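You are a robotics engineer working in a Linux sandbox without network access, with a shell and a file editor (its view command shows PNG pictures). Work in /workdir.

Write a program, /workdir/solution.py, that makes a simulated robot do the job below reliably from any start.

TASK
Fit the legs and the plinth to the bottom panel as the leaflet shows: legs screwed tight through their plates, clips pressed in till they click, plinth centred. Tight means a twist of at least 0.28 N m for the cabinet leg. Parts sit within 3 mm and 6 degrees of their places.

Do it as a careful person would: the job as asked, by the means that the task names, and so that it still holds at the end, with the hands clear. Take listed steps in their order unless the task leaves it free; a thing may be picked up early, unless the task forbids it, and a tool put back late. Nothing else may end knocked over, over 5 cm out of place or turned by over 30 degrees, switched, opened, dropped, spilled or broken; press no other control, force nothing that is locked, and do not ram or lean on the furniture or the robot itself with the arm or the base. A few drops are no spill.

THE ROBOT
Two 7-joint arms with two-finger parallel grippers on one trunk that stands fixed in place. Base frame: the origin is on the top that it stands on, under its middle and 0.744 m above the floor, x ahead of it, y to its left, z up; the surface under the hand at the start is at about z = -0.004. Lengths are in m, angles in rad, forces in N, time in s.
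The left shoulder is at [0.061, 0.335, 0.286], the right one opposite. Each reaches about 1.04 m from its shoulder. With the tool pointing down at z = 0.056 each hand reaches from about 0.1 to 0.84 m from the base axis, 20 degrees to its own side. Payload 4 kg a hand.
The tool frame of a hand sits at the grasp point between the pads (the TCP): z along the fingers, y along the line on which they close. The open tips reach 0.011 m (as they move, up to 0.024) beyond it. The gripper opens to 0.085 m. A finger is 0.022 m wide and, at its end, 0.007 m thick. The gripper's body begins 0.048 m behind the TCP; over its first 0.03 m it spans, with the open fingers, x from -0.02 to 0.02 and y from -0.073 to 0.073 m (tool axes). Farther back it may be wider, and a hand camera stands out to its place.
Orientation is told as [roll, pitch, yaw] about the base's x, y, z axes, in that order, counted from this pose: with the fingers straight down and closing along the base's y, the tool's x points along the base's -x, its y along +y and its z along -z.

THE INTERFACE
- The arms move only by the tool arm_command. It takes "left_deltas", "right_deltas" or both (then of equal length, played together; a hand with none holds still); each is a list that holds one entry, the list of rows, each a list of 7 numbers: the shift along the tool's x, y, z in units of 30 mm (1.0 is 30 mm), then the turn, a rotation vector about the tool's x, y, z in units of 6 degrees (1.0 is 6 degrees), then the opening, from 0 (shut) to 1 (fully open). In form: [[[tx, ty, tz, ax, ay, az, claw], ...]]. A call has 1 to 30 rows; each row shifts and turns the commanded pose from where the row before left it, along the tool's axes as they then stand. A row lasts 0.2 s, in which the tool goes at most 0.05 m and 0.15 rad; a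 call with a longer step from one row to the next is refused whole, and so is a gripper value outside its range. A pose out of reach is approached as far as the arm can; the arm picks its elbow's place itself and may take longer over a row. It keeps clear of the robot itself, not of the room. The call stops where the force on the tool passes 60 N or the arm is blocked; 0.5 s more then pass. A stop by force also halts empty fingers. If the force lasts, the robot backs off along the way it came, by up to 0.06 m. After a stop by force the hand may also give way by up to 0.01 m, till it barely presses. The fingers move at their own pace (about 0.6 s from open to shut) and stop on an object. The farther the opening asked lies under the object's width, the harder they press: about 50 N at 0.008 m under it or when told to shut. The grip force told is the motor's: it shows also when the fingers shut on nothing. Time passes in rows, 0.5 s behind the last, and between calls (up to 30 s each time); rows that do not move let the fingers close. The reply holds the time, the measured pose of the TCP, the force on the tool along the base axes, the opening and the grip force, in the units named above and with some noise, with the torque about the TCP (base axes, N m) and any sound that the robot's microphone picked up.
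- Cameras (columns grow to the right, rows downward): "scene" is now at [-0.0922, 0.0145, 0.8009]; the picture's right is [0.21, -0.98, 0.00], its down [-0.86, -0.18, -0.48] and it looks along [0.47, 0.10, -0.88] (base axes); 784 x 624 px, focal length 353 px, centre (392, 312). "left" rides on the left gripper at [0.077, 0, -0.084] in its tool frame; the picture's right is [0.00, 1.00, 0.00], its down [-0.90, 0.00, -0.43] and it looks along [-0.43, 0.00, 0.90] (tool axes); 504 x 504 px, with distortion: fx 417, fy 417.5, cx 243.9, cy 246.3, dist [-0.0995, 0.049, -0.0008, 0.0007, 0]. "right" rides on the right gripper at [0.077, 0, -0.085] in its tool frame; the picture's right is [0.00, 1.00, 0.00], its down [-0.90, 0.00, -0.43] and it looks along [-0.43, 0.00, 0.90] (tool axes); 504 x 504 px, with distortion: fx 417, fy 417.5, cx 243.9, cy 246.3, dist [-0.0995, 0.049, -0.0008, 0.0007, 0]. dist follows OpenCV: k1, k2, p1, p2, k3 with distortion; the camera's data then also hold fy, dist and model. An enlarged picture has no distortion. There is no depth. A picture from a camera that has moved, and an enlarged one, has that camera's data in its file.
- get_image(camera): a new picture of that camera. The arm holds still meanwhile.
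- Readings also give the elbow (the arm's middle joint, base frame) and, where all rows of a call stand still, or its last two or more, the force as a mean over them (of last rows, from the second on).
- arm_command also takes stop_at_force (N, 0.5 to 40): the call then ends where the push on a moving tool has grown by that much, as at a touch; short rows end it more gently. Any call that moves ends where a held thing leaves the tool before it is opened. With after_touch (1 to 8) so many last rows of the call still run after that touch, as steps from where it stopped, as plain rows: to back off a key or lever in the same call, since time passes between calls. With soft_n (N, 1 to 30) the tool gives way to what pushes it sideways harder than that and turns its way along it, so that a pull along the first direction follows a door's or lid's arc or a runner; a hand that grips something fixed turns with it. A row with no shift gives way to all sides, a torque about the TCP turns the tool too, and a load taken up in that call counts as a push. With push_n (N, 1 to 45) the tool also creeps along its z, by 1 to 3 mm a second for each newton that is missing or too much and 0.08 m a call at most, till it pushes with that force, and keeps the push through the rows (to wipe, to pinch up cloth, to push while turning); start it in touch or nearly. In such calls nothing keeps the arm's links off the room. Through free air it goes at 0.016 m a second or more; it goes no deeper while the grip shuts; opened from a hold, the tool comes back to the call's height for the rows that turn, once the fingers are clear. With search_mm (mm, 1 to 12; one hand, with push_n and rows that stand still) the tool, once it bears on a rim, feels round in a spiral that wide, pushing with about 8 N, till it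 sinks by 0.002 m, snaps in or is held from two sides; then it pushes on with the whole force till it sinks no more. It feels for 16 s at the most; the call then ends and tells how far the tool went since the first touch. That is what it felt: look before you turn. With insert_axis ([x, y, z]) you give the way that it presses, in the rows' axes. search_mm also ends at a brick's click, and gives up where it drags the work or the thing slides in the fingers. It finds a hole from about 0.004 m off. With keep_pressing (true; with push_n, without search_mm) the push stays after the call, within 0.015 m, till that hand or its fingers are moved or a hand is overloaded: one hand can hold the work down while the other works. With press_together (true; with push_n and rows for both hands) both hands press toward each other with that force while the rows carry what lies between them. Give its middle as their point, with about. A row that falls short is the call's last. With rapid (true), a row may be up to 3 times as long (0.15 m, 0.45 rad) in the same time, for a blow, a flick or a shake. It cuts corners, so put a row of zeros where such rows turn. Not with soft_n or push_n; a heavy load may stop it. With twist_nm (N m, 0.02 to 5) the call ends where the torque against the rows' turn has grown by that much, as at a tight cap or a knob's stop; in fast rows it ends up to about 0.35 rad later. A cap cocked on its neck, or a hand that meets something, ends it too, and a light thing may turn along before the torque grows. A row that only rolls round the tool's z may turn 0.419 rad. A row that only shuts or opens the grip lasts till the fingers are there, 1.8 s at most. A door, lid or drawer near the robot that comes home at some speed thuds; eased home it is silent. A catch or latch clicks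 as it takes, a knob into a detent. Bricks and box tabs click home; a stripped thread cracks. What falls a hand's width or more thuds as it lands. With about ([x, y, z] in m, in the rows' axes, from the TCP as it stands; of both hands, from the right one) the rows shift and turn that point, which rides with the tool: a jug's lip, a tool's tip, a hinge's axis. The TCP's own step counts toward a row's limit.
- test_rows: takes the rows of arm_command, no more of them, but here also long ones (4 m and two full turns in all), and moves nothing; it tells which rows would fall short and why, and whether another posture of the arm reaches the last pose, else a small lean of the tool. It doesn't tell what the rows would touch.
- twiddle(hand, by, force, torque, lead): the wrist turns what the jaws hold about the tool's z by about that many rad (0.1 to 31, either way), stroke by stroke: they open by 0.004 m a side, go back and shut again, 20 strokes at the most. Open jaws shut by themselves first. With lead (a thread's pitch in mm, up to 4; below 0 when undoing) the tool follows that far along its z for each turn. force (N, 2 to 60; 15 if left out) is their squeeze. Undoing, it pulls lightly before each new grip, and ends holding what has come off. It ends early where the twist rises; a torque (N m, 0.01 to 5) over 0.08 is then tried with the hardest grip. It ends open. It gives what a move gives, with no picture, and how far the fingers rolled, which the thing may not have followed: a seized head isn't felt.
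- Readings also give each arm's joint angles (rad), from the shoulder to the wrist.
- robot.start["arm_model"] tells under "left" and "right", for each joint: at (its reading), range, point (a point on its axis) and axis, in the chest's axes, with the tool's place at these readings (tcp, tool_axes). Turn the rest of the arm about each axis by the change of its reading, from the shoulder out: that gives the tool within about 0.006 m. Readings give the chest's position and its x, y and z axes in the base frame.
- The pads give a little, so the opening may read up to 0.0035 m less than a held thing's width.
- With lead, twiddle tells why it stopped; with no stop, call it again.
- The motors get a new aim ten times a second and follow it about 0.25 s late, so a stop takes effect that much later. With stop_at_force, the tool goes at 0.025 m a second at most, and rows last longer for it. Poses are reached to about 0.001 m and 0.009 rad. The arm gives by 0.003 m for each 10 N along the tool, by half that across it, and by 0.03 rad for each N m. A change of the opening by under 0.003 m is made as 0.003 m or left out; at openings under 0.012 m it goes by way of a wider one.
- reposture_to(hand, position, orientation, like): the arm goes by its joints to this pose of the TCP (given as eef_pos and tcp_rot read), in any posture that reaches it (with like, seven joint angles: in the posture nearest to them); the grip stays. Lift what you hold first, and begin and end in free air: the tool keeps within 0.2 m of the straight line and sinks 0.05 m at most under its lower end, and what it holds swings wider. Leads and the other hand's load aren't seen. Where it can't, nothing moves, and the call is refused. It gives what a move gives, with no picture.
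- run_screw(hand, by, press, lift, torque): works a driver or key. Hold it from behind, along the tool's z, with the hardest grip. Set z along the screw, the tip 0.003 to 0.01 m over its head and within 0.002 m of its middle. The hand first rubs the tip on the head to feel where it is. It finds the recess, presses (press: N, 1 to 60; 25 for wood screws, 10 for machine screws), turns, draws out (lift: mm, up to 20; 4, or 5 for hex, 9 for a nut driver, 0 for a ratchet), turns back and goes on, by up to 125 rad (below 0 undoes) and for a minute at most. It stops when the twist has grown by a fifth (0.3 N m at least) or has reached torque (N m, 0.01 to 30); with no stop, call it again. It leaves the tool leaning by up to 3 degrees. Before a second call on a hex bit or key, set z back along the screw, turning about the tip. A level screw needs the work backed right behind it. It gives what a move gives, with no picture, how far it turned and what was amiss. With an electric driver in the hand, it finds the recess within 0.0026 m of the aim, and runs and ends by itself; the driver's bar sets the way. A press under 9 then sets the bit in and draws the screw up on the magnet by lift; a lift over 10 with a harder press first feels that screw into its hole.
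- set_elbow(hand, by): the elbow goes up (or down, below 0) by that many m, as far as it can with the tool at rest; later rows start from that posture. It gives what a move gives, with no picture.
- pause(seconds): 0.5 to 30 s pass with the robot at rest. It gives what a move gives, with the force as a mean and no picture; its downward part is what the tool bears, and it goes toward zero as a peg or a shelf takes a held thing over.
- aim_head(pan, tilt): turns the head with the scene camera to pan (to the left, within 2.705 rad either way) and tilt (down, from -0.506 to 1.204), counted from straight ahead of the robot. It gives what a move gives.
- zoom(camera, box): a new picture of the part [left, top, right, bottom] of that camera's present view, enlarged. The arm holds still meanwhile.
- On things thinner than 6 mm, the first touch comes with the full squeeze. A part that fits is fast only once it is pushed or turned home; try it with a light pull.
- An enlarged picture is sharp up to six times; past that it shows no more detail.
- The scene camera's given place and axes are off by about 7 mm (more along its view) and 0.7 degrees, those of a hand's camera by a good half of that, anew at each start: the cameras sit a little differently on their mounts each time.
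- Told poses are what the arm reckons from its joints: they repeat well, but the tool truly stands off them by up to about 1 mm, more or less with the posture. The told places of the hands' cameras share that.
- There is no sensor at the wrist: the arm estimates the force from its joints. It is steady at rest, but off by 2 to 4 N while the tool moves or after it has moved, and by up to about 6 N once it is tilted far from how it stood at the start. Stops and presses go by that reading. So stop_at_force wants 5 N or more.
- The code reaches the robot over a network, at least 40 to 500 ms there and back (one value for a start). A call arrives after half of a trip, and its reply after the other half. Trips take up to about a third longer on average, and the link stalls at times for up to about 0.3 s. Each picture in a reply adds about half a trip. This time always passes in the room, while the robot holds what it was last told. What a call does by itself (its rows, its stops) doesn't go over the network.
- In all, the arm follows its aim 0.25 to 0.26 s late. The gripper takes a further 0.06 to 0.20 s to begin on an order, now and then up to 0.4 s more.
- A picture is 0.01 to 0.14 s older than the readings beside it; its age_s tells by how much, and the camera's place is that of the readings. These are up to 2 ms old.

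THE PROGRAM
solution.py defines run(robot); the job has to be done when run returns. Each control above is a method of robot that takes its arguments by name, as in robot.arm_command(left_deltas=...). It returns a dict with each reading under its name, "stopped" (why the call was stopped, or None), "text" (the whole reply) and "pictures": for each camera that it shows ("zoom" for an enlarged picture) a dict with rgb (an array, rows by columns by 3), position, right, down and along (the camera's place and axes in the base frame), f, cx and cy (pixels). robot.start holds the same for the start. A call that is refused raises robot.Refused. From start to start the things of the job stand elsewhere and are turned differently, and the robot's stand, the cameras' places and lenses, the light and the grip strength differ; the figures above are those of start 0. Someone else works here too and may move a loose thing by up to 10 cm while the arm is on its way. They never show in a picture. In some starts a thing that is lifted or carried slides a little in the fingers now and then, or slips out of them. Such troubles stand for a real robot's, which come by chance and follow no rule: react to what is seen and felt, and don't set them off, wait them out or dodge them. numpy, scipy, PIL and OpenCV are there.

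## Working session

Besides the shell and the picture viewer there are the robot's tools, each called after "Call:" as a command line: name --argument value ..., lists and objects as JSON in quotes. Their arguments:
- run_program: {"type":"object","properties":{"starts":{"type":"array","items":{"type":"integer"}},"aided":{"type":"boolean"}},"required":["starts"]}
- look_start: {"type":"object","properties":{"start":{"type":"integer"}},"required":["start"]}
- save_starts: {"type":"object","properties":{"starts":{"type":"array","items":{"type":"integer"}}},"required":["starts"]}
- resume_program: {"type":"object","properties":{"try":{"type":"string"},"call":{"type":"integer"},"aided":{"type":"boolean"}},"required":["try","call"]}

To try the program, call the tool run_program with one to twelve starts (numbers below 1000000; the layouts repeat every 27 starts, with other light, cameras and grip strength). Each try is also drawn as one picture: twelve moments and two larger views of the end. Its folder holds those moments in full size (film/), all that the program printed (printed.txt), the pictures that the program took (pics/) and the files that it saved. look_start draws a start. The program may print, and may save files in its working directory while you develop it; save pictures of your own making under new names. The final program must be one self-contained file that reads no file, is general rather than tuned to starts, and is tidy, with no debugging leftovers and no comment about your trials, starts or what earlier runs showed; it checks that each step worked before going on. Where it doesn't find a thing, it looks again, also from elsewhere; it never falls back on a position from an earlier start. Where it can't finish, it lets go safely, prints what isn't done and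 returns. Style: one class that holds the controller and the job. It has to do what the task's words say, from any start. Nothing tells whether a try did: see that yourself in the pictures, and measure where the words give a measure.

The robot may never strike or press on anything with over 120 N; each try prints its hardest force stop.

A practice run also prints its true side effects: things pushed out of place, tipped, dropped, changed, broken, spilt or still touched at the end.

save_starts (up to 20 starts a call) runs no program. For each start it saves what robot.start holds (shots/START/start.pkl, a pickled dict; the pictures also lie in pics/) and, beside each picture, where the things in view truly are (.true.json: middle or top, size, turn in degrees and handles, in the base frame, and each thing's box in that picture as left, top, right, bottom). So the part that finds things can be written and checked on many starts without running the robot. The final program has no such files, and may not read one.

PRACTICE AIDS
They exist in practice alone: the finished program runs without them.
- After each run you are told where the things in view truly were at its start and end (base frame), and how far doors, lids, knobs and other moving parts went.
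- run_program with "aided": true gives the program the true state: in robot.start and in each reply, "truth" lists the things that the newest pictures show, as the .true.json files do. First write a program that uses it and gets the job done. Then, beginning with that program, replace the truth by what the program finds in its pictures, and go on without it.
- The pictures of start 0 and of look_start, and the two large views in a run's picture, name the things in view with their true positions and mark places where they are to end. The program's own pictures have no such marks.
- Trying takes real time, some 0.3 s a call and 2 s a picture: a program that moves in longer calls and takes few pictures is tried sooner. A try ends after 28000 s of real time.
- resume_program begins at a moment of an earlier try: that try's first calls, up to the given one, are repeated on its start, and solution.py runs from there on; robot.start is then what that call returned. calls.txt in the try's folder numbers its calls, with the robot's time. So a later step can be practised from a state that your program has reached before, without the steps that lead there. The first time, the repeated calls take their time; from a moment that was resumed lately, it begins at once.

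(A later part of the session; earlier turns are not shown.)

```bash
cd /workdir && cat src/n_job.py
```

```text
    # ------------------------------------------------------------ what lies where

    def loose(self, kind):
        return [thing for thing in self.things if thing.kind == kind and thing.seat is None]

    def seated(self, kind):
        return [thing for thing in self.things if thing.kind == kind and thing.seat is not None]

    def free_seats(self, kind):
        taken = [place_of(thing.seat) for thing in self.seated(kind)]
        return np.array([seat for seat in SEATS[kind] if all(length(place_of(seat) - at) > 0.04 for at in taken)])

    def in_the_way(self):
        """The small parts that lie loose on the panel."""
        to_panel = inverse(self.panel.pose)
        return [part for kind in RESTING for part in self.loose(kind) if part.tries < 4 and len(self.free_seats(kind))
                and (np.abs(apply(to_panel @ part.pose, SHAPES[kind].skin)) < (0.155, 0.095, 1)).all(1).any()]

    def forget(self, thing):
        self.things = [other for other in self.things if other is not thing]

    def nearest_seat(self, kind, pose):
        """Where a part in that pose would stand in the nearest free seat, in the panel's frame."""
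        seats = np.vstack(shift(PROUD[kind] * Z) @ self.free_seats(kind)[:, None] @ SAME_WAYS[kind])
        return min(seats, key=lambda seat: np.linalg.norm((self.panel.pose @ seat - pose) * [1, 1, 1, 100]))

    def move_panel(self, pose):
        self.panel.pose = pose
        for thing in self.things:
            if thing.seat is not None:
                thing.pose = pose @ thing.seat

    def take_stock(self):
        """Survey the bench: the big things, the height of everything else, and the small parts."""
        start = self.first["scene"]
        scans = list(self.survey(back_project(start, start.centre, 0), 0.62, 0.52))
        views = [view for scan in scans for view in scan]
        points = np.vstack([scan_points(scan, self.bench) for scan in scans])
        self.panel = find_board("panel", np.eye(4), views, points, self.bench, np.median(points[:, 2]) - 0.003, [])
        self.things = [self.panel]
        self.panel.pose, self.top = face_panel(self.panel.pose, views), self.panel.pose[2, 3] - PANEL_THICKNESS
        plinth = find_plinth([prepared(view, self.bench, self.things) for view in views], points, self.bench, self.top)
        if plinth.merit > 0.6:
            self.things += [plinth, make_thing("rest", plinth.pose)]
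        for kind, tilts in (("plate holder", [0]), ("leg holder", [0, np.pi / 2])):
            thing = max((find_board(kind, lying, views, points, self.bench, self.top, self.things)
                         for lying in turn(X, tilts)), key=lambda thing: thing.merit)
            if thing.merit > 0.55:
                self.things.append(thing)
        self.heights = height_map(points - self.top * Z, self.bench, self.things)
        for scan in scans:
            self.note_parts(scan)
        self.heights = height_map(points - self.top * Z, self.bench, self.things)

    def credible(self, part):
        """Whether a fit is good enough to act on; much on the bench has straight edges like the plinth's."""
        least = max(0.85 - 0.04 * self.mishaps, 0.6) if part.kind == "plinth" else 0.5
        return part.share > 0.35 and part.merit > least

    def note_parts(self, views):
        """Add the small parts that a scan shows; of two in one place the better fit stays."""
        middles = cells_round(-9 * (X + Y), 9 * (X + Y))[1]
        depth, along = middles @ self.bench.way[:2], (middles - self.panel.pose[:2, 3]) @ self.bench.along[:2]
        outside = (depth < self.bench.front + 0.01) | (depth > self.bench.back - 0.02) | (np.abs(along) > 0.7)
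        known = [thing for thing in self.things if thing.kind not in RESTING or thing.merit > 0.75]
        maps = [prepared(view, self.bench, known) for view in views]
        for part in find_parts(maps, known, np.maximum(tall_only(self.heights), 0.01 * outside), self.top):
            if abs((middle(part) - middle(self.panel)) @ self.bench.along) > 0.56:
                part.merit *= 0.7
            if part.merit < 0.75 and any(length(middle(part) - spot) < 0.025 for spot in self.mirages):
                continue
            rivals = [thing for thing in self.things
                      if thing.kind in RESTING and length(middle(thing) - middle(part)) < 0.028]
            if all(rival.merit < part.merit and rival.seat is None for rival in rivals):
                for rival in rivals:
                    self.forget(rival)
                self.things.append(part)
        if not any(thing and thing.kind == "plinth" for thing in (*self.things, *self.held.values())):
            plinth = find_plinth(maps, scan_points(views, self.bench), self.bench, self.top)
            self.things += [plinth] if self.credible(plinth) else []
        for kind in RESTING:
            for spare in sorted(self.loose(kind), key=lambda part: -part.merit)[len(self.free_seats(kind)):]:
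                if spare.merit < 0.7:
                    self.forget(spare)

    def without_others(self, views, thing):
        """The views, blind where the other parts hide the thing."""
        others = [other for other in self.things if other.kind in SEATS and other.merit > 0.75]
        others += [make_thing(held.kind, self.tool(hand) @ held.pose) for hand, held in self.held.items() if held]
        views = [SimpleNamespace(**{**vars(view), "blind": view.blind.copy()}) for view in views]
        edge = apply(thing.pose, SHAPES[thing.kind].edge[::3])
        for view, other in itertools.product(views, others):
            to_other, shape = inverse(other.pose), SHAPES[other.kind]
            if (length(middle(other) - middle(thing)) > 0.012
                    and crossed(shape.solids, apply(to_other, edge), place_of(to_other @ view.pose)).any()
                    and (thing.kind not in ("leg", "plinth") or middle(other)[2] > middle(thing)[2] - 0.015)):
                view.blind |= silhouette(view, shape, other.pose, 0.002)
        return views

    def inspect(self, part):
        """Look at a loose part from close by. If it is no longer there, look round and raise."""
        self.map_obstacles()
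        views = self.scan(middle(part), 0.38 if part.kind == "plinth" else 0.25)
        maps = [prepared(view, self.bench, self.things) for view in views]
        if part.kind == "plinth":
            seen = find_plinth(maps, scan_points(views, self.bench), self.bench, self.top)
        else:
            fits = part_near((part.kind,), middle(part), maps, self.top, 6), fit_part(part.kind, part.pose, maps)
            seen = polish(max(fits, key=lambda thing: thing.merit), maps)
        log('seen', seen.kind, show(seen.pose), '%.2f %.2f' % (seen.share, seen.merit), 'moved', (middle(seen) - middle(part)) * 1e3)
        if not self.credible(seen):
            self.forget(part)
            self.mirages.append(middle(part))
            self.note_parts(self.scan(middle(part), 0.42))
            raise RuntimeError(f"the {part.kind} is not where it was")
        pose = rolled_level(seen.pose) if part.kind == "leg" else seen.pose
        sunk = self.top - 0.002 - apply(pose, SHAPES[part.kind].corners)[:, 2].min()
        part.pose, part.merit = shift(max(sunk, 0) * Z) @ pose, max(seen.merit, 0.8)
        around = cells_round(middle(part) - 0.1, middle(part) + 0.1)[0]
        self.heights[around] = tall_only(self.heights)[around]
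        seat = self.nearest_seat(part.kind, pose)
        off = inverse(self.panel.pose @ seat) @ pose
        if length(place_of(off)) < 0.004 and length(turn_of(off)) < 0.15:
            part.seat, part.pose = seat, self.panel.pose @ seat
        for other in self.loose(part.kind):
            if other is not part and length(middle(other) - middle(part)) < 0.018:
                self.forget(other)
        self.note_parts(views)

    def search(self, kind):
        """Go over the bench again, from lower down, till a part of that kind turns up."""
        self.map_obstacles()
        self.mirages = []
        for views in self.survey(middle(self.panel), 0.66, 0.42):
            self.note_parts(views)
            if any(part.merit > 0.7 for part in self.loose(kind)):
                return
        if not self.loose(kind):
            raise RuntimeError(f"no further {kind} is to be seen")

    def locate_panel(self, views, slack, slides=(0,)):
        """Measure anew where the panel lies, from its last place slid lengthwise; returns whether it was found."""
        views = self.without_others(views, self.panel)
        fits = [fit_pose(SHAPES["panel"], guess, views, (6, 5, 4, 3, 2, 1.2, 0.8, 0.8), slack_in(guess, *slack))
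                for guess in self.panel.pose @ shift(np.outer(slides, X))]
        pose, self.panel.share = max(fits, key=lambda fit: fit[1])
        log('panel', show(inverse(self.panel.pose) @ pose), '%.2f' % self.panel.share)
        if self.panel.share > PANEL_SHARE:
            self.move_panel(pose)
        return self.panel.share > PANEL_SHARE

    def view_panel(self):
        """Scan the panel and measure where it lies, seeking it from higher up if it has been moved."""
        for least in (1.5 * PANEL_SHARE, PANEL_SHARE):
            self.map_obstacles()
            views = self.scan(middle(self.panel) + 0.03 * Z, 0.36)
            # Its long edges alone make a fair fit, so it is first tried at many places along its length.
            self.locate_panel(views, LEVEL, np.linspace(-0.048, 0.048, 13))
            if self.locate_panel(views, LEVEL) and self.panel.share > least:
                self.top = self.panel.pose[2, 3] - PANEL_THICKNESS
                return views
            views = self.scan(middle(self.panel), 0.55)
            found = find_board("panel", np.eye(4), views, scan_points(views, self.bench), self.bench, self.top, [])
            self.move_panel(max(found.pose @ turn(Z, [0, np.pi]),
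                                key=lambda pose: pose[:3, 0] @ self.panel.pose[:3, 0]))
        raise RuntimeError("the panel is not to be seen")

    def review(self, kind):
        """See that the parts of a kind stand in their seats; any that does not counts as loose again."""
        views = self.view_panel()
        for part in self.seated(kind):
            seen = refit(kind, part.pose, SHOVES, self.without_others(views, part), SLIDING)
            off = inverse(part.pose) @ seen.pose
            log('review', kind, show(off), '%.2f' % seen.share)
            if not part.fast and (seen.share < 0.25 or length(place_of(off)[int(kind == "plinth"):]) > 0.005):
                part.seat = None
            elif kind == "plate":
                part.fast = True
            elif kind == "plinth":
                pose, share = fit_ends(seen.pose, self.without_others(views, part))
                log('ends', show(inverse(part.pose) @ pose), '%.2f' % share)
                if share < 0.4:
                    raise RuntimeError("the ends of the plinth are not to be seen")
                part.pose, part.seat = pose, inverse(self.panel.pose) @ pose
        if len(self.free_seats(kind)):
            raise RuntimeError(f"a {kind} is not in its seat")
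        self.reviewed.add(kind)

    # ------------------------------------------------------------ planning grasps

    def grasp_costs(self, hand, poses, grasps, allowed=True, play=0.007, margin=0.004):
        """For each part pose (..., 4, 4) and each grasp: its cost, and the posture that hovers over it."""
        tools = poses[..., None, :, :] @ grasps.pose
        costs, postures = np.full(tools.shape[:-2], np.inf), np.zeros(tools.shape[:-2] + (7,))
        near = length(place_of(tools, -0.31 * Z) - self.arm[hand].points[1])
        fine = allowed & (tools[..., 2, 2] < -0.3) & (np.abs(tools[..., 2, 1]) < 0.53) & (near < 0.74) & (near > 0.23)
        gap = np.where(fine, 1.0, -1.0)
        for width in np.unique(grasps.width):
            some, balls = fine & (grasps.width == width), gripping_balls(width, play)
            balls[:, 3] += margin * (balls[:, 3] > 0.01)
            for height, chosen in ((0, balls), (HOVER / 2, balls[PAD_BALLS]), (HOVER, balls[balls[:, 3] > 0.015])):
                if some.any():
                    gap[some] = np.minimum(gap[some], self.hand_gap(chosen, lifted(tools[some], height)))
                some &= gap > 0
        fine = gap > 0
        if fine.any():
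            paths = np.stack([lifted(tools[fine], HOVER), tools[fine]], 1)
            postures[fine], costs[fine] = self.best_posture(hand, paths)
        return costs + 250 * (0.005 - gap).clip(0) + 2 * np.abs(tools[..., 2, 1]), postures

    def grasp_table(self, kind, poses, allowed, play):
        """The least cost, over the part's ways round, by pose, hand and grasp."""
        poses = poses[:, None] @ SAME_WAYS[kind]
        return np.stack([self.grasp_costs(hand, poses, GRASPS[kind], allowed, play)[0].min(1) for hand in HANDS], 1)

    def bench_spots(self, step):
        """Places on the bench before the robot, well inside its edges."""
        spots = grid(0.7, 1.0, 0, step=step) + 0.4 * X
        depth = spots @ self.bench.way
        return spots[(depth > self.bench.front + 0.14) & (depth < self.bench.back - 0.12) & (length(spots) > 0.17)]

    def staging_poses(self, part, lying):
        """Poses in which the part, lying that way up, could be laid down on free places of the bench."""
        spots = self.bench_spots(0.02)
        spots = spots[(np.abs((spots - middle(self.panel)) @ self.bench.along) < 0.47) & (spots[:, 0] > 0.08)]
        room = np.minimum(self.field[cell_of(spots)][:, 0] * 1e-3, self.field[cell_of(spots)][:, 12] * 6e-4)
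        reach = np.array([(np.abs(length(spots - arm.points[0] * [1, 1, 0]) - 0.48) - 0.1).clip(0)
                          for arm in self.arm.values()])
        chosen = []
        for strain in (reach.max(0), reach.max(0), reach[0], reach[1]):
            score = room.clip(0, 0.1) - 0.3 * strain - 0.02 * length(spots - place_of(self.panel.pose)) - (room < 0.055)
            for spot in chosen:
                score -= length(spots - spot) < 0.12
            chosen.append(spots[score.argmax()])
        shape = SHAPES[part.kind]
        lying = shift(-place_of(lying, middle_of(shape))) @ lying
        lying = shift((self.top - apply(lying, shape.corners)[:, 2].min()) * Z) @ lying
        return np.array([shift(spot) @ turn(Z, yaw) @ lying for spot in chosen for yaw in np.arange(12) * np.pi / 6])

    def entries(self, kind):
        """The poses in which a part can be put in, and their added costs: a clip may also lean a little."""
        leans = np.array([0, 0.055, -0.055] if kind == "clip" else [0])
        seats = self.panel.pose @ self.free_seats(kind)
        return np.vstack(seats[:, None] @ turn(X, leans)), np.tile(40 * np.abs(leans), len(seats))

    def seating_costs(self, kind):
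        """By hand and grasp, the cost of putting a part straight into a free seat."""
        poses, extra = self.entries(kind)
        return (self.grasp_table(kind, poses, GRASPS[kind].final, 0.003) + extra[:, None, None]).min(0)
< truncated lines 251-628 >
...     log('short of the part', show(inverse(goal) @ self.tool(taker)))
            if length(place_of(goal) - place_of(self.tool(taker))) > 0.004:
                raise RuntimeError("the hands did not meet")
            self.take_hold(plan)
        except RuntimeError:
            self.grip(taker, plan.width + 2 * plan.play)
            self.glide(taker, self.tool(taker) @ back, 0.02)
            raise
        self.grip(giver, self.gap(giver) + 0.012)
        self.note_held(held, plan)
        self.glide(giver, self.tool(giver) @ back, 0.02)

    def release(self, hand):
        self.grip(hand, self.gap(hand) + 0.007)
        held, self.held[hand] = self.held[hand], None
        if held:
            held.pose = self.tool(hand) @ held.pose
            self.things.append(held)
        self.glide(hand, lifted(self.tool(hand), HOVER), 0.02)

    def deliver(self, hand):
        """Take the held part one move nearer to a seat: into it, on to the bench or into the other hand."""
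        held = self.held[hand]
        self.see_held(hand)
        self.map_obstacles()
        held.moves += 1
        if held.moves > (12 if held.kind == "plinth" else 6):
            return self.unload(hand)
        unseen, due = 20 * (held.share < HELD_SHARE), held.kind == self.undone()[0]
        poses, extra = self.entries(held.kind)
        seating = self.plan_placing(hand, poses, extra + (unseen if held.final and due else np.inf))
        if seating.cost < 5:
            return self.insert(seating)
        held.ahead = held.ahead or self.look_ahead(held)
        laying = self.plan_placing(hand, held.ahead.stages, held.ahead.laid.clip(0, 50) + 50 * (held.kind == "plinth"))
        if laying.cost == np.inf:
            laying = self.plan_unloading(hand, 30 - 3 * min(self.mishaps, 7))
        passing = due and self.plan_passing(hand, min(seating.cost, laying.cost) - unseen)
        log('deliver', seating.cost, laying.cost, passing and passing.cost)
        if passing and passing.cost < min(seating.cost, laying.cost) + 1.5:
            return self.hand_over(passing)
        if min(seating.cost, laying.cost) == np.inf:
            raise RuntimeError(f"no way on with the {held.kind}")
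        return self.insert(seating) if seating.cost < laying.cost else self.set_down(laying)

    def reach_with_both(self, *plans):
        """Lower each hand's open fingers round a seated part."""
        first, second = plans
        self.make_room(second.hand, self.moving_balls(first.hand, first.over[None], self.load_balls(first.hand)))
        self.hover(first)
        self.hover(second, alone=False)
        for plan in reversed(plans):
            self.reach_for(plan.part, plan)

    def shift_panel(self):
        """Push the panel a little away from the robot by two of its legs."""
        self.panel.tries += 1
        move = self.plan_panel_shift()
        if move is None:
            return
        holds = self.plan_sliding(move)
        self.reach_with_both(*holds)
        ways = {}
        for hold in holds:
            self.grip(hold.hand, hold.opening)
            start = self.tool(hold.hand)
            ways[hold.hand] = partway(start, shift(0.002 * unit(place_of(move @ start - start))) @ move @ start, 14)
        if not self.follow(ways, stop_at_force=20):
            self.move_panel(move @ self.panel.pose)
        self.panel.share = 0
        for hand in HANDS:
            self.release(hand)
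        self.view_panel()

    # ------------------------------------------------------------ making fast

    def tighten(self, leg):
        """Screw the leg in, stroke by stroke, while the other hand keeps the panel from turning."""
        stroke, hold = self.plan_tightening(leg)
        hand = stroke.hand
        self.reach_with_both(stroke, hold)
        self.grip(hold.hand, hold.opening)
        start, self.panel.share = self.tool(hand), 0

        def rolled():
            return -turn_of(self.tool(hand) @ inverse(start))[2]

        def about_leg(tool, angle, lead=0.0):
            return tool @ inverse(stroke.grasp) @ shift(-lead * angle * Z) @ turn(Z, -angle) @ stroke.grasp

        def roll_by(angle, pace, lead, **options):
            steps = np.linspace(0, angle, int(abs(angle) / pace) + 2)[1:]
            stopped = self.follow({hand: [about_leg(self.tool(hand), step, lead) for step in steps]}, **options)
            if stopped and "torque" not in stopped:
                raise RuntimeError(stopped)

        while not leg.fast:
            if leg.turned > THREAD_TURN + 12:
                leg.turned = THREAD_TURN
                raise RuntimeError("the leg does not get tight")
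            roll_by(-stroke.arc - rolled(), 0.14, 0)
            if length(place_of(about_leg(start, -stroke.arc) - self.tool(hand))) > 0.0015:
                self.glide(hand, about_leg(start, -stroke.arc))
            before, bias, twists = rolled(), self.twist(hand), [0] * 8
            self.take_hold(stroke)
            nearly_home = leg.turned + 2 * stroke.arc > THREAD_TURN - 1.5
            roll_by(2 * stroke.arc, 0.05 if nearly_home else 0.14, 0.0006, twist_nm=SNUG_TWIST)
            # Single readings of the twist scatter widely, so the last of the turn goes in small steps, by their mean.
            while rolled() < stroke.arc - 0.03 and not leg.fast:
                roll_by(0.025, 0.14, 0.0006)
                twists = [*twists[1:], self.twist(hand) - bias]
                leg.twist, leg.resisted = max(leg.twist, np.mean(twists)), leg.resisted + (np.mean(twists) > 0.3)
                # A leg rolls out of fingers that slip on it, so less is asked the longer it has resisted.
                leg.fast = leg.twist > max(FULL_TWIST - 0.015 * leg.resisted, LEAST_TWIST)
            leg.turned += rolled() - before
            to_go = 0 if leg.fast else max(1 - leg.turned / THREAD_TURN, 0)
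            leg.seat = shift(((SEATS["leg"][0] - leg.seat)[2, 3] + to_go * PROUD["leg"]) * Z) @ leg.seat
            log('stroke', leg.turned, '%.2f %.2f' % (leg.twist, leg.resisted), np.round(twists, 2), bias, (place_of(self.tool(hand)) - place_of(start)) * 1e3, self.force(hand), self.force(hold.hand))
            self.grip(hand, stroke.width + 2 * stroke.play)
        print(f"A leg is tight, with {leg.twist:.2f} N m after {leg.turned / (2 * np.pi):.1f} turns.")
        roll_by(-rolled(), 0.14, 0)
        self.glide(hand, lifted(self.tool(hand), HOVER))
        self.release(hold.hand)
        self.view_panel()

    def push_home(self, hand, bias, clicks, full=FULL_PUSH, abreast=None):
        """Press down, harder and harder, till there is a further click or the full force is reached.

        The tool gives way to the sides; if it is to stay abreast of a pose, only across the panel's length.
        """
        along = self.panel.pose[:3, 0]
        for steps_left in reversed(range(8)):
            force = self.force(hand) - bias
            if self.clicks > clicks or force[2] > full:
                return
            step = 0.0003 * force * [1, 1, 0] - min(0.0035, 0.0004 * (full + 3 - force[2])) * Z
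            if abreast is not None:
                step += along * ((place_of(abreast - self.tool(hand)) * bool(steps_left) - step) @ along)
            if not steps_left:
                # A stretched arm gives so far that it would count as blocked in a pause: it does the rest in one go.
                self.line(hand, shift(12 * step) @ self.tool(hand), length(step),
                          stop_at_force=float(np.clip(full - force[2], 5, 40)))
            elif self.follow({hand: shift([step / 2, step]) @ self.tool(hand)}):
                return

    def press(self, clip):
        """Press the clip home, by turns in a grip that sets it square and with the tips of the shut fingers."""
        gripped = clip.tries % 2
        plan = self.plan_touch(clip, CLIP_HOLDS if gripped else PRESSES, 0.004 * gripped)
        hand, clicks, square = plan.hand, self.clicks, clip.pose @ plan.same @ plan.grasp
        self.hover(plan)
        self.reach_for(clip, plan)
        if gripped:
            self.take_hold(plan)
            self.glide(hand, shift(place_of(self.tool(hand) - square)) @ square)
        bias = self.force(hand)
        self.line(hand, shift(-0.013 * Z) @ self.tool(hand), 0.0015, stop_at_force=6)
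        self.push_home(hand, bias, clicks)
        down = not gripped and (square - self.tool(hand))[2, 3] > 0.005
        # A clip that is down on the panel and yields to none of three full pushes was home already.
        clip.pushes += down
        clip.fast = self.clicks > clicks or clip.pushes >= 3
        self.release(hand)
        if not clip.fast:
            clip.seat = clip.seat if gripped or down else None
            self.reviewed.discard("clip")
            raise RuntimeError("the clip did not click")

    def bed_down(self, hand, bias, goal):
        """Press the plinth on to the floors of its clips, and harder if one of them has sprung out."""
        self.push_home(hand, bias, self.clicks, FIRM_PUSH, goal)
        if self.sprung:
            self.push_home(hand, bias, self.clicks, FULL_PUSH, goal)

    def centre(self, plinth):
        """Slide the plinth along in its clips, unless it is centred."""
        plinth.fast = abs(plinth.seat[0, 3]) < min(0.0008 + 0.00015 * plinth.tries, 0.0022) and not self.sprung
        if plinth.fast:
            return
        plan = self.plan_touch(plinth, GRASPS["plinth"], 0.005)
        self.hover(plan)
        self.reach_for(plinth, plan)
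        self.reviewed.discard("plinth")
        bias = self.force(plan.hand)
        self.take_hold(plan)
        goal = shift(-plinth.seat[0, 3] * self.panel.pose[:3, 0]) @ self.tool(plan.hand)
        self.glide(plan.hand, shift(0.003 * Z) @ goal, 0.002)
        plinth.seat = shift(-plinth.seat[0, 3] * X) @ plinth.seat
        # Under a firm push the arm gives to one side, so a light one is tried first.
        self.push_home(plan.hand, bias, self.clicks, LIGHT_PUSH, goal)
        if self.sprung or (self.tool(plan.hand) - goal)[2, 3] > 0.001:
            self.bed_down(plan.hand, bias, goal)
        self.release(plan.hand)
        if self.sprung:
            raise RuntimeError("a clip has sprung out under the plinth")

    # ------------------------------------------------------------ the whole job

    def begin(self):
        if self.bench is None:
            for hand in HANDS:
                self.calibrate(hand)
            self.find_wall()
        for hand in HANDS:
            self.glide(hand, shift(max(0.36 - self.tool(hand)[2, 3], 0) * Z) @ self.tool(hand))
        self.take_stock()
        self.view_panel()
        self.panel.home = self.panel.pose
        self.reviewed.add("panel")

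    def undone(self):
        """The kinds of parts, in the leaflet's order, that are not all fast yet."""
        return [kind for kind, seats in SEATS.items() if sum(part.fast for part in self.seated(kind)) < len(seats)]

    def advance(self, kind):
        """Do the next thing that the leaflet's step for that kind still needs."""
        if "panel" not in self.reviewed:
            self.begin()
        elif any(self.held.values()):
            self.deliver("left" if self.held["left"] else "right")
        elif kind == "clip" and self.panel.tries < 6 and self.clip_strain(self.panel.pose) > CRAMPED + 2 * self.mishaps:
            self.shift_panel()
        elif len(self.free_seats(kind)):
            self.pick(kind)
        elif kind == "plate" or kind not in self.reviewed:
            self.review(kind)
        else:
            part = min((part for part in self.seated(kind) if not part.fast), key=lambda part: part.tries)
            part.tries += 1
            {"leg": self.tighten, "clip": self.press, "plinth": self.centre}[kind](part)

    def recover(self):
        """After a mishap: note what has slipped out, lift the hands, and find the panel if it is in doubt."""
        for hand, held in self.held.items():
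            low = self.tool(hand)[2, 3] < self.top + 0.11
            if held:
                self.grip(hand, 0)
            if held and self.gap(hand) < 0.004:
                held.pose, held.tries, self.held[hand] = self.tool(hand) @ held.pose, -9, None
                held.pose = shift((self.top + 0.015 - middle(held)[2]) * Z) @ held.pose
                self.things.append(held)
            if low and self.held[hand]:
                self.glide(hand, shift(0.05 * Z) @ self.tool(hand), 0.02)
            elif low:
                self.release(hand)
        if not any(self.held.values()):
            # A plate with no leg in it may have been knocked away, so it has to be seen again.
            for plate in self.seated("plate"):
                plate.fast = any(thing.kind == "leg" and length(place_of(thing.pose - plate.pose)[:2]) < 0.005
                                 for thing in self.things)
        if "panel" in self.reviewed and self.panel.share < PANEL_SHARE:
            self.view_panel()

    def unload(self, hand):
        """Lay down what the hand holds: on a free place if it can get there, else where it is."""
        plan = self.plan_unloading(hand)
        if plan.cost < np.inf:
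            self.make_room(other_hand(hand), self.moving_balls(hand, plan.over[None], self.load_balls(hand)))
            self.travel(hand, plan.over)
        self.line(hand, shift((self.top - self.tool(hand)[2, 3]) * Z) @ self.tool(hand), 0.004, stop_at_force=6)
        self.release(hand)

    def stand_clear(self):
        """Lay down what is still held and take both hands away from the work."""
        self.map_obstacles()
        for hand in HANDS:
            if self.held[hand]:
                self.unload(hand)
            self.make_room(hand, np.array([[[*middle(self.panel), 0.08]]]))

    def work(self):
        most, idle, troubled = 0, 0, False
        while self.undone() and idle < PATIENCE:
            try:
                if troubled:
                    self.recover()
                checkpoint(self, self.undone()[0])
                troubled = False
                self.advance(self.undone()[0])
            except MISHAPS as error:
                print(f"Trying again: {error}")
                self.mishaps, troubled = self.mishaps + 1, True
            done = sum(1 + thing.fast for thing in self.things if thing.seat is not None)
            most, idle, self.mishaps = (done, 0, 0) if done > most else (most, idle + 1, self.mishaps)
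        try:
            self.recover()
            if self.panel:
                self.stand_clear()
        except MISHAPS as error:
            print(f"The hands could not be cleared: {error}")
        if self.undone():
            print("Not done: " + ", ".join(self.undone()))
        else:
            off = abs(self.seated("plinth")[0].seat[0, 3]) * 1e3
            print(f"All parts are fitted: {self.clicks} clicks were heard, and the plinth is {off:.1f} mm off centre.")
```

```bash
cd /workdir && ls runs/052_start152 && cat dev/full.py | head -70
```

```text
calls.txt
ck_0.pkl
ck_105.pkl
ck_117.pkl
ck_132.pkl
ck_145.pkl
ck_161.pkl
ck_174.pkl
ck_181.pkl
ck_198.pkl
ck_205.pkl
ck_220.pkl
ck_233.pkl
ck_250.pkl
ck_263.pkl
ck_280.pkl
ck_312.pkl
ck_329.pkl
ck_342.pkl
ck_349.pkl
ck_426.pkl
ck_516.pkl
ck_592.pkl
ck_60.pkl
ck_681.pkl
ck_695.pkl
ck_707.pkl
ck_723.pkl
ck_735.pkl
ck_750.pkl
ck_763.pkl
ck_77.pkl
ck_778.pkl
ck_793.pkl
ck_798.pkl
ck_818.pkl
ck_825.pkl
ck_837.pkl
ck_844.pkl
ck_89.pkl
film
film.png
pics
printed.txt
solution.py
trace.txt
views.pkl
def run(robot):
    j=PlinthBaseJob(robot); j.work(); checkpoint(j,'end'); evaluate(j)
import builtins as _b
def print(*a,**k):
    if 'file' in k or not str(a[0]).startswith('Trying again'): _b.print(*a,**k)
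```

```bash
cd /workdir && cat dev/trace.py | head -120
```

```text
# ======== dev tracing
import builtins as _b, time as _time, pickle as _pickle
np.set_printoptions(precision=4,suppress=True,linewidth=170)
def show(T): return 'p=(%.1f %.1f %.1f) r=(%.1f %.1f %.1f)'%(*place_of(T)*1e3,*np.degrees(turn_of(T)))
_LOG=open('trace.txt','w',buffering=1); _T0=_time.time(); _VIEWS=open('views.pkl','wb'); _N=[0]
def log(*a): print(*a,file=_LOG)
_call=PlinthBaseJob.call
def _traced(self,name,**k):
    t=_time.time(); c0=self.state.get('clock')
    h=k.get('hand') or ('left' if 'left_deltas' in k else 'right' if 'right_deltas' in k else None)
    q0=self.posture(h) if h else None
    try: r=_call(self,name,**k)
    except RuntimeError as e: log('   REFUSED',name,e,{a:np.round(b,3) if isinstance(b,list) else b for a,b in k.items() if 'deltas' not in a}); raise
    _N[0]+=1
    if h and name!='test_rows':
        extra={a:b for a,b in k.items() if 'deltas' not in a and a not in('hand','position','orientation','like')}
        if 'like' in k: extra='dq %.2f off %.2f q %s'%(np.abs(q0-k['like']).max(),np.abs(self.posture(h)-k['like']).max(),np.round(self.posture(h),2))
        news={a:b for a,b in r.items() if not a.startswith(('left','right','chest','head','hardest','stops so')) and a not in('text','pictures','truth','clock','stopped')}
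        log('   #%d t=%.1f(+%.1f) real %.0f(+%.1f)'%(_N[0],r['clock'],r['clock']-c0,_time.time()-_T0,_time.time()-t),name[:9],h[0],'p',r[h+'_eef_pos'],'F',r[h+'_force'],'T',r[h+'_wrist_torque'],'w',r[h+'_opening'],r[h+'_grasp_force'],extra or '',('STOP '+r['stopped']) if r['stopped'] else '',news or '')
    return r
PlinthBaseJob.call=_traced
_look=PlinthBaseJob.look; _NV=[0]
def _tlook(self,camera,*a,**k):
    v=_look(self,camera,*a,**k); import sys,glob
    v.n=_NV[0]; _NV[0]+=1
    d={a:b for a,b in vars(v).items() if a not in('colour','rgb','blind','soft')}
    d.update(blind=cv2.imencode('.png',v.blind)[1],file=max(glob.glob('pics/*_zoom.png'),key=lambda f:int(f[5:].split('_')[0])),camera=camera,why=[n for n in (sys._getframe(i).f_code.co_name for i in (1,2,3,4)) if n not in('_l2','_tlook','<listcomp>','<genexpr>')][0],truth=self.state.get('truth'),
             state={a:b for a,b in self.state.items() if a.startswith(('left_','right_','clock'))},bench=self.bench,top=self.top,mount=dict(self.mount),told=dict(self.told_mount),
             parts=[dict(vars(p)) for p in self.things],held={h:(dict(vars(x)) if x else None) for h,x in self.held.items()})
    _pickle.dump(d,_VIEWS); _VIEWS.flush()
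    log('   view',v.n,camera,d['why'],d['file'])
    return v
PlinthBaseJob.look=_tlook
def _watch(name):
    f=getattr(PlinthBaseJob,name)
    def g(self,*a,**k):
        t=_time.process_time(); log('>',name,*[np.round(x,3) if isinstance(x,np.ndarray) and x.ndim==1 else (x.kind,np.round(place_of(x.pose),3)) if hasattr(x,'kind') else x if isinstance(x,(str,int,float)) else '' for x in a])
        try: return f(self,*a,**k)
        except RuntimeError as e: log('FAIL',name,e); raise
        except Exception as e:
            import traceback
            log('FAIL',name,'BUG',repr(e))
            if name in('advance','recover','stand_clear'): log(traceback.format_exc()); _b.print('BUG',repr(e))
            raise
    setattr(PlinthBaseJob,name,g)
for _n in ('scan','make_room','inspect','pick','set_down','tighten','insert','press','centre','review','search','recover','plan_pick','advance','deliver','hand_over','stand_clear','shift_panel'):
    if hasattr(PlinthBaseJob,_n): _watch(_n)
def checkpoint(j,tag=''):
    d={a:b for a,b in vars(j).items() if a not in('robot','field','first','state')}
    d['first']={c:SimpleNamespace(pose=v.pose,f=v.f,centre=v.centre,size=v.size) for c,v in j.first.items()}
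    d['state']={a:b for a,b in j.state.items() if a!='pictures'}; d['heights']=cv2.imencode('.png',(j.heights*1e4).astype(np.uint16))[1]
    _pickle.dump(d,open('ck_%d.pkl'%_N[0],'wb')); log('CHECKPOINT',_N[0],tag)
def restore(robot,run,n):
    j=PlinthBaseJob.__new__(PlinthBaseJob); vars(j).update(_pickle.load(open('/workdir/runs/%s/ck_%d.pkl'%(run,n),'rb')))
    j.heights=cv2.imdecode(j.heights,-1).astype(np.float32)*1e-4
    j.robot=robot; j.state.update(robot.start); j.map_obstacles(); _N[0]=n
    return j
def evaluate(j):
    tr=j.state.get('truth')
    if not tr: return
    P=[t for t in tr if t['name']=='bottom panel']
    if not P: return print('EVAL no panel in view')
    P=P[0]; T=shift(P['centre'])@turn(Z,np.radians(P['yaw']))@shift(0.008*Z)
    if T[:3,0]@j.panel.pose[:3,0]<0: T=T@turn(Z,np.pi)
    out=''
    for name,kind in (('leg plate','plate'),('cabinet leg','leg'),('plinth clip','clip'),('plinth board','plinth')):
        C=np.array([t['centre'] for t in tr if t['name']==name] or [(9,9,9)]); C=apply(inverse(T),C)
        E=np.array([min(C-place_of(s,middle_of(SHAPES[kind])),key=length) for s in SEATS[kind]])*1e3
        out+=' %s xy%.1f z%.0f'%(kind,length(E[:,:2]).max(),np.abs(E[:,2]).max())
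    print('EVAL',out); log('EVAL',out)
```

Call:
run_program --starts '[154,155,156,157,158,159]'

```text
start 154: the program ran to its end; ended at 1826 s after 872 calls; force stops 0; side effects: none; picture: runs/053_start154/film.png
truly, at the start (base frame, m): bottom panel middle [0.341, 0.085, 0.005], turned -101.0 degrees; leg plate middle [0.667, 0.39, 0.011], turned 71.0 degrees; leg plate middle [0.481, 0.329, 0.017], turned -101.0 degrees; leg plate middle [0.205, 0.423, 0.011], turned -144.0 degrees; leg plate middle [0.35, 0.576, 0.011], turned -166.0 degrees; plinth board middle [0.538, 0.114, 0.041], turned -112.0 degrees; cabinet leg middle [0.402, -0.174, 0.014], turned 116.0 degrees; cabinet leg middle [0.229, -0.358, 0.014], turned -176.0 degrees; cabinet leg middle [0.112, -0.181, 0.014], turned 170.0 degrees; cabinet leg middle [0.345, -0.121, 0.014], turned 46.0 degrees; plinth clip middle [0.397, 0.259, 0.015], turned 55.0 degrees; plinth clip middle [0.19, 0.049, 0.006], turned -143.0 degrees; plate holder middle [0.414, 0.377, 0.004], turned -101.0 degrees; plinth rest middle [0.538, 0.114, 0.01], turned -112.0 degrees; leg holder middle [0.283, -0.209, 0.072], turned 79.0 degrees; leaflet middle [0.537, -0.3, 0.129], turned -101.0 degrees
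truly, at the end (base frame, m): bottom panel middle [0.336, 0.081, 0.005], turned -106.0 degrees; leg plate middle [0.419, 0.184, 0.019], turned 73.0 degrees; leg plate middle [0.349, -0.049, 0.019], turned -106.0 degrees; leg plate middle [0.253, -0.022, 0.019], turned -106.0 degrees; leg plate middle [0.322, 0.212, 0.019], turned 74.0 degrees; plinth board middle [0.252, 0.106, 0.055], turned -106.0 degrees; cabinet leg middle [0.257, -0.012, 0.049], turned -72.0 degrees; cabinet leg middle [0.32, 0.202, 0.049], turned 175.0 degrees; cabinet leg middle [0.416, 0.174, 0.049], turned -118.0 degrees; cabinet leg middle [0.353, -0.041, 0.049], turned -143.0 degrees; plinth clip middle [0.266, 0.154, 0.021], turned -107.0 degrees; plinth clip middle [0.238, 0.058, 0.021], turned 73.0 degrees; plinth rest middle [0.538, 0.114, 0.01], turned -112.0 degrees; leg holder middle [0.283, -0.209, 0.072], turned 79.0 degrees; plate holder middle [0.414, 0.377, 0.004], turned -101.0 degrees
A leg is tight, with 0.88 N m after 3.1 turns.
A leg is tight, with 0.79 N m after 3.1 turns.
A leg is tight, with 0.83 N m after 3.1 turns.
A leg is tight, with 0.78 N m after 3.1 turns.
All parts are fitted: 2 clicks were heard, and the plinth is 0.8 mm off centre.

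start 155: the program ran to its end; ended at 1562 s after 828 calls; force stops 0; side effects: none; picture: runs/053_start155/film.png
truly, at the start (base frame, m): bottom panel middle [0.237, 0.57, -0.002], turned 39.0 degrees; leg plate middle [0.272, 1.059, 0.004], turned 17.0 degrees; leg plate middle [0.177, 0.805, 0.004], turned -13.0 degrees; leg plate middle [0.368, 0.845, 0.01], turned -93.0 degrees; plinth board middle [0.503, 0.617, 0.034], turned -91.0 degrees; cabinet leg middle [0.422, 0.093, 0.007], turned 21.0 degrees; cabinet leg middle [0.485, 0.372, 0.007], turned -12.0 degrees; cabinet leg middle [0.457, 0.27, 0.007], turned 114.0 degrees; cabinet leg middle [0.17, 0.236, 0.007], turned -139.0 degrees; plinth clip middle [0.126, 0.943, 0.0], turned 123.0 degrees; plinth clip middle [0.371, 1.015, 0.0], turned 137.0 degrees; bush plate middle [0.3, -0.043, -0.004], turned -93.0 degrees; jig fence middle [0.382, -0.103, -0.003], turned -93.0 degrees; plinth rest middle [0.503, 0.617, 0.003], turned -91.0 degrees; leaflet middle [0.62, 0.293, 0.123], turned -93.0 degrees; leg holder middle [0.32, 0.281, 0.01], turned -93.0 degrees
truly, at the end (base frame, m): bottom panel middle [0.243, 0.571, -0.002], turned 34.0 degrees; leg plate middle [0.171, 0.461, 0.012], turned -146.0 degrees; leg plate middle [0.114, 0.544, 0.012], turned -146.0 degrees; leg plate middle [0.316, 0.681, 0.012], turned 34.0 degrees; leg plate middle [0.372, 0.599, 0.012], turned 34.0 degrees; plinth board middle [0.293, 0.498, 0.048], turned -146.0 degrees; cabinet leg middle [0.123, 0.549, 0.042], turned 3.0 degrees; cabinet leg middle [0.364, 0.593, 0.042], turned -63.0 degrees; cabinet leg middle [0.179, 0.467, 0.042], turned -59.0 degrees; cabinet leg middle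 [0.308, 0.675, 0.042], turned -70.0 degrees; plinth clip middle [0.252, 0.47, 0.015], turned -146.0 degrees; plinth clip middle [0.334, 0.526, 0.015], turned -145.0 degrees; plinth rest middle [0.504, 0.617, 0.003], turned -91.0 degrees; leaflet middle [0.514, -0.391, 0.123], turned -93.0 degrees; plate holder middle [0.37, 0.879, -0.003], turned -93.0 degrees; leg holder middle [0.32, 0.281, 0.01], turned -93.0 degrees
A leg is tight, with 0.87 N m after 3.1 turns.
A leg is tight, with 0.72 N m after 3.1 turns.
A leg is tight, with 0.79 N m after 3.1 turns.
A leg is tight, with 0.88 N m after 3.1 turns.
All parts are fitted: 2 clicks were heard, and the plinth is 0.3 mm off centre.

start 156: the program ran to its end; ended at 1537 s after 883 calls; force stops 0; side effects: none; picture: runs/053_start156/film.png
truly, at the start (base frame, m): bottom panel middle [0.36, 0.556, 0.004], turned -96.0 degrees; leg plate middle [0.233, 0.887, 0.01], turned 2.0 degrees; leg plate middle [0.591, 0.55, 0.01], turned -70.0 degrees; leg plate middle [0.148, 0.742, 0.01], turned -111.0 degrees; leg plate middle [0.312, 0.984, 0.01], turned 8.0 degrees; plinth board middle [0.514, 0.58, 0.04], turned -96.0 degrees; cabinet leg middle [0.221, 0.27, 0.012], turned 117.0 degrees; cabinet leg middle [0.459, 0.23, 0.012], turned 47.0 degrees; cabinet leg middle [0.495, 0.353, 0.012], turned 6.0 degrees; cabinet leg middle [0.161, 0.127, 0.012], turned 168.0 degrees; plinth clip middle [0.424, 1.044, 0.005], turned -129.0 degrees; plinth rest middle [0.514, 0.58, 0.009], turned -96.0 degrees; leg holder middle [0.328, 0.258, 0.071], turned -96.0 degrees; bush plate middle [0.294, -0.065, 0.002], turned -96.0 degrees; jig fence middle [0.373, -0.129, 0.003], turned -96.0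 degrees; plate holder middle [0.407, 0.853, 0.003], turned -96.0 degrees
truly, at the end (base frame, m): bottom panel middle [0.357, 0.556, 0.004], turned -102.0 degrees; leg plate middle [0.43, 0.666, 0.017], turned 78.0 degrees; leg plate middle [0.382, 0.427, 0.017], turned -102.0 degrees; leg plate middle [0.332, 0.685, 0.017], turned 78.0 degrees; leg plate middle [0.284, 0.448, 0.017], turned -102.0 degrees; plinth board middle [0.271, 0.574, 0.054], turned -102.0 degrees; cabinet leg middle [0.286, 0.457, 0.047], turned -104.0 degrees; cabinet leg middle [0.429, 0.656, 0.047], turned 72.0 degrees; cabinet leg middle [0.384, 0.437, 0.047], turned -108.0 degrees; cabinet leg middle [0.331, 0.676, 0.047], turned 61.0 degrees; plinth clip middle [0.261, 0.525, 0.02], turned 79.0 degrees; plinth clip middle [0.281, 0.623, 0.02], turned 78.0 degrees; plinth rest middle [0.513, 0.58, 0.009], turned -96.0 degrees; leg holder middle [0.328, 0.258, 0.071], turned -96.0 degrees; plate holder middle [0.407, 0.853, 0.003], turned -96.0 degrees
A leg is tight, with 0.80 N m after 3.1 turns.
A leg is tight, with 0.85 N m after 3.1 turns.
A leg is tight, with 0.84 N m after 3.1 turns.
A leg is tight, with 0.79 N m after 3.1 turns.
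All parts are fitted: 2 clicks were heard, and the plinth is 0.1 mm off centre.

start 157: the program ran to its end; ended at 1464 s after 847 calls; force stops 0; side effects: none; picture: runs/053_start157/film.png
truly, at the start (base frame, m): bottom panel middle [0.402, 0.396, 0.007], turned -103.0 degrees; leg plate middle [0.693, 0.72, 0.013], turned -45.0 degrees; plinth board middle [0.56, 0.386, 0.043], turned -106.0 degrees; cabinet leg middle [0.475, 0.16, 0.016], turned 94.0 degrees; cabinet leg middle [0.449, 0.012, 0.016], turned -72.0 degrees; cabinet leg middle [0.242, 0.212, 0.015], turned -71.0 degrees; cabinet leg middle [0.207, 0.387, 0.016], turned 179.0 degrees; plinth clip middle [0.271, 0.558, 0.008], turned 40.0 degrees; plinth clip middle [0.724, 0.462, 0.008], turned 70.0 degrees; leg holder middle [0.333, 0.104, 0.019], turned -103.0 degrees; leaflet middle [0.631, 0.064, 0.131], turned -103.0 degrees; plinth rest middle [0.56, 0.386, 0.012], turned -106.0 degrees; bush plate middle [0.259, -0.213, 0.005], turned -103.0 degrees; plate holder middle [0.486, 0.684, 0.006], turned -103.0 degrees; jig fence middle [0.329, -0.286, 0.006], turned -103.0 degrees
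truly, at the end (base frame, m): bottom panel middle [0.398, 0.393, 0.007], turned -108.0 degrees; leg plate middle [0.483, 0.493, 0.021], turned 72.0 degrees; leg plate middle [0.388, 0.524, 0.021], turned 70.0 degrees; leg plate middle [0.313, 0.293, 0.021], turned -108.0 degrees; leg plate middle [0.408, 0.262, 0.021], turned -108.0 degrees; plinth board middle [0.315, 0.42, 0.057], turned 72.0 degrees; cabinet leg middle [0.411, 0.271, 0.051], turned 145.0 degrees; cabinet leg middle [0.481, 0.484, 0.051], turned -90.0 degrees; cabinet leg middle [0.316, 0.302, 0.051], turned 164.0 degrees; cabinet leg middle [0.386, 0.515, 0.051], turned -166.0 degrees; plinth clip middle [0.299, 0.373, 0.023], turned -108.0 degrees; plinth clip middle [0.33, 0.468, 0.023], turned 72.0 degrees; leg holder middle [0.333, 0.104, 0.019], turned -103.0 degrees; bush plate middle [0.259, -0.213, 0.005], turned -103.0 degrees; plinth rest middle [0.56, 0.386, 0.012], turned -106.0 degrees; jig fence middle [0.329, -0.286, 0.006], turned -103.0 degrees
Trying again: the plate has been moved
Trying again: the plate is not where it was
A leg is tight, with 0.78 N m after 3.1 turns.
A leg is tight, with 0.73 N m after 3.1 turns.
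A leg is tight, with 0.74 N m after 3.1 turns.
A leg is tight, with 0.81 N m after 3.0 turns.
All parts are fitted: 2 clicks were heard, and the plinth is 0.3 mm off centre.

start 158: the program ran to its end; ended at 1511 s after 869 calls; force stops 0; side effects: none; picture: runs/053_start158/film.png
truly, at the start (base frame, m): bottom panel middle [0.44, 0.203, 0.007], turned -146.0 degrees; leg plate middle [0.732, 0.23, 0.015], turned 156.0 degrees; leg plate middle [0.524, 0.593, 0.013], turned 17.0 degrees; leg plate middle [0.902, 0.262, 0.013], turned 19.0 degrees; leg plate middle [0.646, 0.335, 0.019], turned -145.0 degrees; plinth board middle [0.537, 0.095, 0.043], turned -144.0 degrees; cabinet leg middle [0.24, 0.337, 0.016], turned -156.0 degrees; cabinet leg middle [0.11, -0.098, 0.016], turned 144.0 degrees; cabinet leg middle [0.279, -0.062, 0.016], turned -159.0 degrees; cabinet leg middle [0.208, 0.23, 0.016], turned 22.0 degrees; plinth clip middle [0.823, 0.431, 0.009], turned 67.0 degrees; plinth clip middle [0.399, 0.435, 0.009], turned 9.0 degrees; leaflet middle [0.366, -0.196, 0.132], turned -143.0 degrees; plinth rest middle [0.537, 0.095, 0.012], turned -144.0 degrees; leg holder middle [0.171, 0.027, 0.019], turned 35.0 degrees; plate holder middle [0.674, 0.354, 0.006], turned -145.0 degrees
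truly, at the end (base frame, m): 
A leg is tight, with 0.85 N m after 3.1 turns.
A leg is tight, with 0.80 N m after 3.1 turns.
A leg is tight, with 0.79 N m after 3.0 turns.
A leg is tight, with 0.75 N m after 3.1 turns.
All parts are fitted: 2 clicks were heard, and the plinth is 0.5 mm off centre.

start 159: the program ran to its end; ended at 1643 s after 978 calls; force stops 0; side effects: none; picture: runs/053_start159/film.png
truly, at the start (base frame, m): bottom panel middle [0.286, 0.305, 0.0], turned -84.0 degrees; leg plate middle [0.508, 0.679, 0.006], turned 125.0 degrees; leg plate middle [0.542, 0.362, 0.006], turned 28.0 degrees; leg plate middle [0.072, 0.601, 0.006], turned 150.0 degrees; leg plate middle [0.52, 0.5, 0.006], turned -64.0 degrees; plinth board middle [0.449, 0.298, 0.036], turned -91.0 degrees; cabinet leg middle [0.073, 0.18, 0.009], turned 59.0 degrees; cabinet leg middle [0.309, -0.147, 0.009], turned 139.0 degrees; cabinet leg middle [0.442, 0.053, 0.009], turned -86.0 degrees; cabinet leg middle [0.082, 0.042, 0.009], turned -159.0 degrees; plinth clip middle [0.312, 0.75, 0.001], turned 117.0 degrees; plinth clip middle [0.494, 0.573, 0.001], turned -91.0 degrees; leg holder middle [0.3, -0.006, 0.012], turned -89.0 degrees; leaflet middle [0.598, 0.027, 0.124], turned -89.0 degrees; plate holder middle [0.308, 0.594, -0.001], turned -89.0 degrees; plinth rest middle [0.449, 0.298, 0.005], turned -91.0 degrees
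truly, at the end (base frame, m): bottom panel middle [0.283, 0.307, 0.0], turned -91.0 degrees; leg plate middle [0.235, 0.43, 0.014], turned 89.0 degrees; leg plate middle [0.331, 0.185, 0.014], turned -91.0 degrees; leg plate middle [0.231, 0.186, 0.014], turned -91.0 degrees; leg plate middle [0.336, 0.428, 0.014], turned 89.0 degrees; plinth board middle [0.195, 0.309, 0.05], turned -91.0 degrees; cabinet leg middle [0.231, 0.196, 0.044], turned 18.0 degrees; cabinet leg middle [0.335, 0.419, 0.044], turned -67.0 degrees; cabinet leg middle [0.235, 0.42, 0.044], turned -121.0 degrees; cabinet leg middle [0.331, 0.195, 0.044], turned 130.0 degrees; plinth clip middle [0.196, 0.359, 0.016], turned 89.0 degrees; plinth clip middle [0.194, 0.259, 0.016], turned -91.0 degrees; plinth rest middle [0.448, 0.298, 0.005], turned -91.0 degrees; plate holder middle [0.308, 0.594, -0.001], turned -89.0 degrees; leg holder middle [0.3, -0.006, 0.012], turned -89.0 degrees; leaflet middle [0.598, 0.027, 0.124], turned -89.0 degrees
A leg is tight, with 0.74 N m after 3.1 turns.
A leg is tight, with 0.82 N m after 3.1 turns.
A leg is tight, with 0.82 N m after 3.1 turns.
A leg is tight, with 0.80 N m after 3.1 turns.
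Trying again: stopped (left hand): the held thing left the tool; the commanded pose is now the measured one
Trying again: the clip is not where it was
Trying again: stopped (left hand): the held thing left the tool; the commanded pose is now the measured one
Trying again: the clip is not where it was
Trying again: stopped (left hand): the held thing left the tool; the commanded pose is now the measured one
Trying again: the clip is not where it was
Trying again: reposture_to was refused: it found no way there; nothing moved
All parts are fitted: 2 clicks were heard, and the plinth is 0.5 mm off centre.
```

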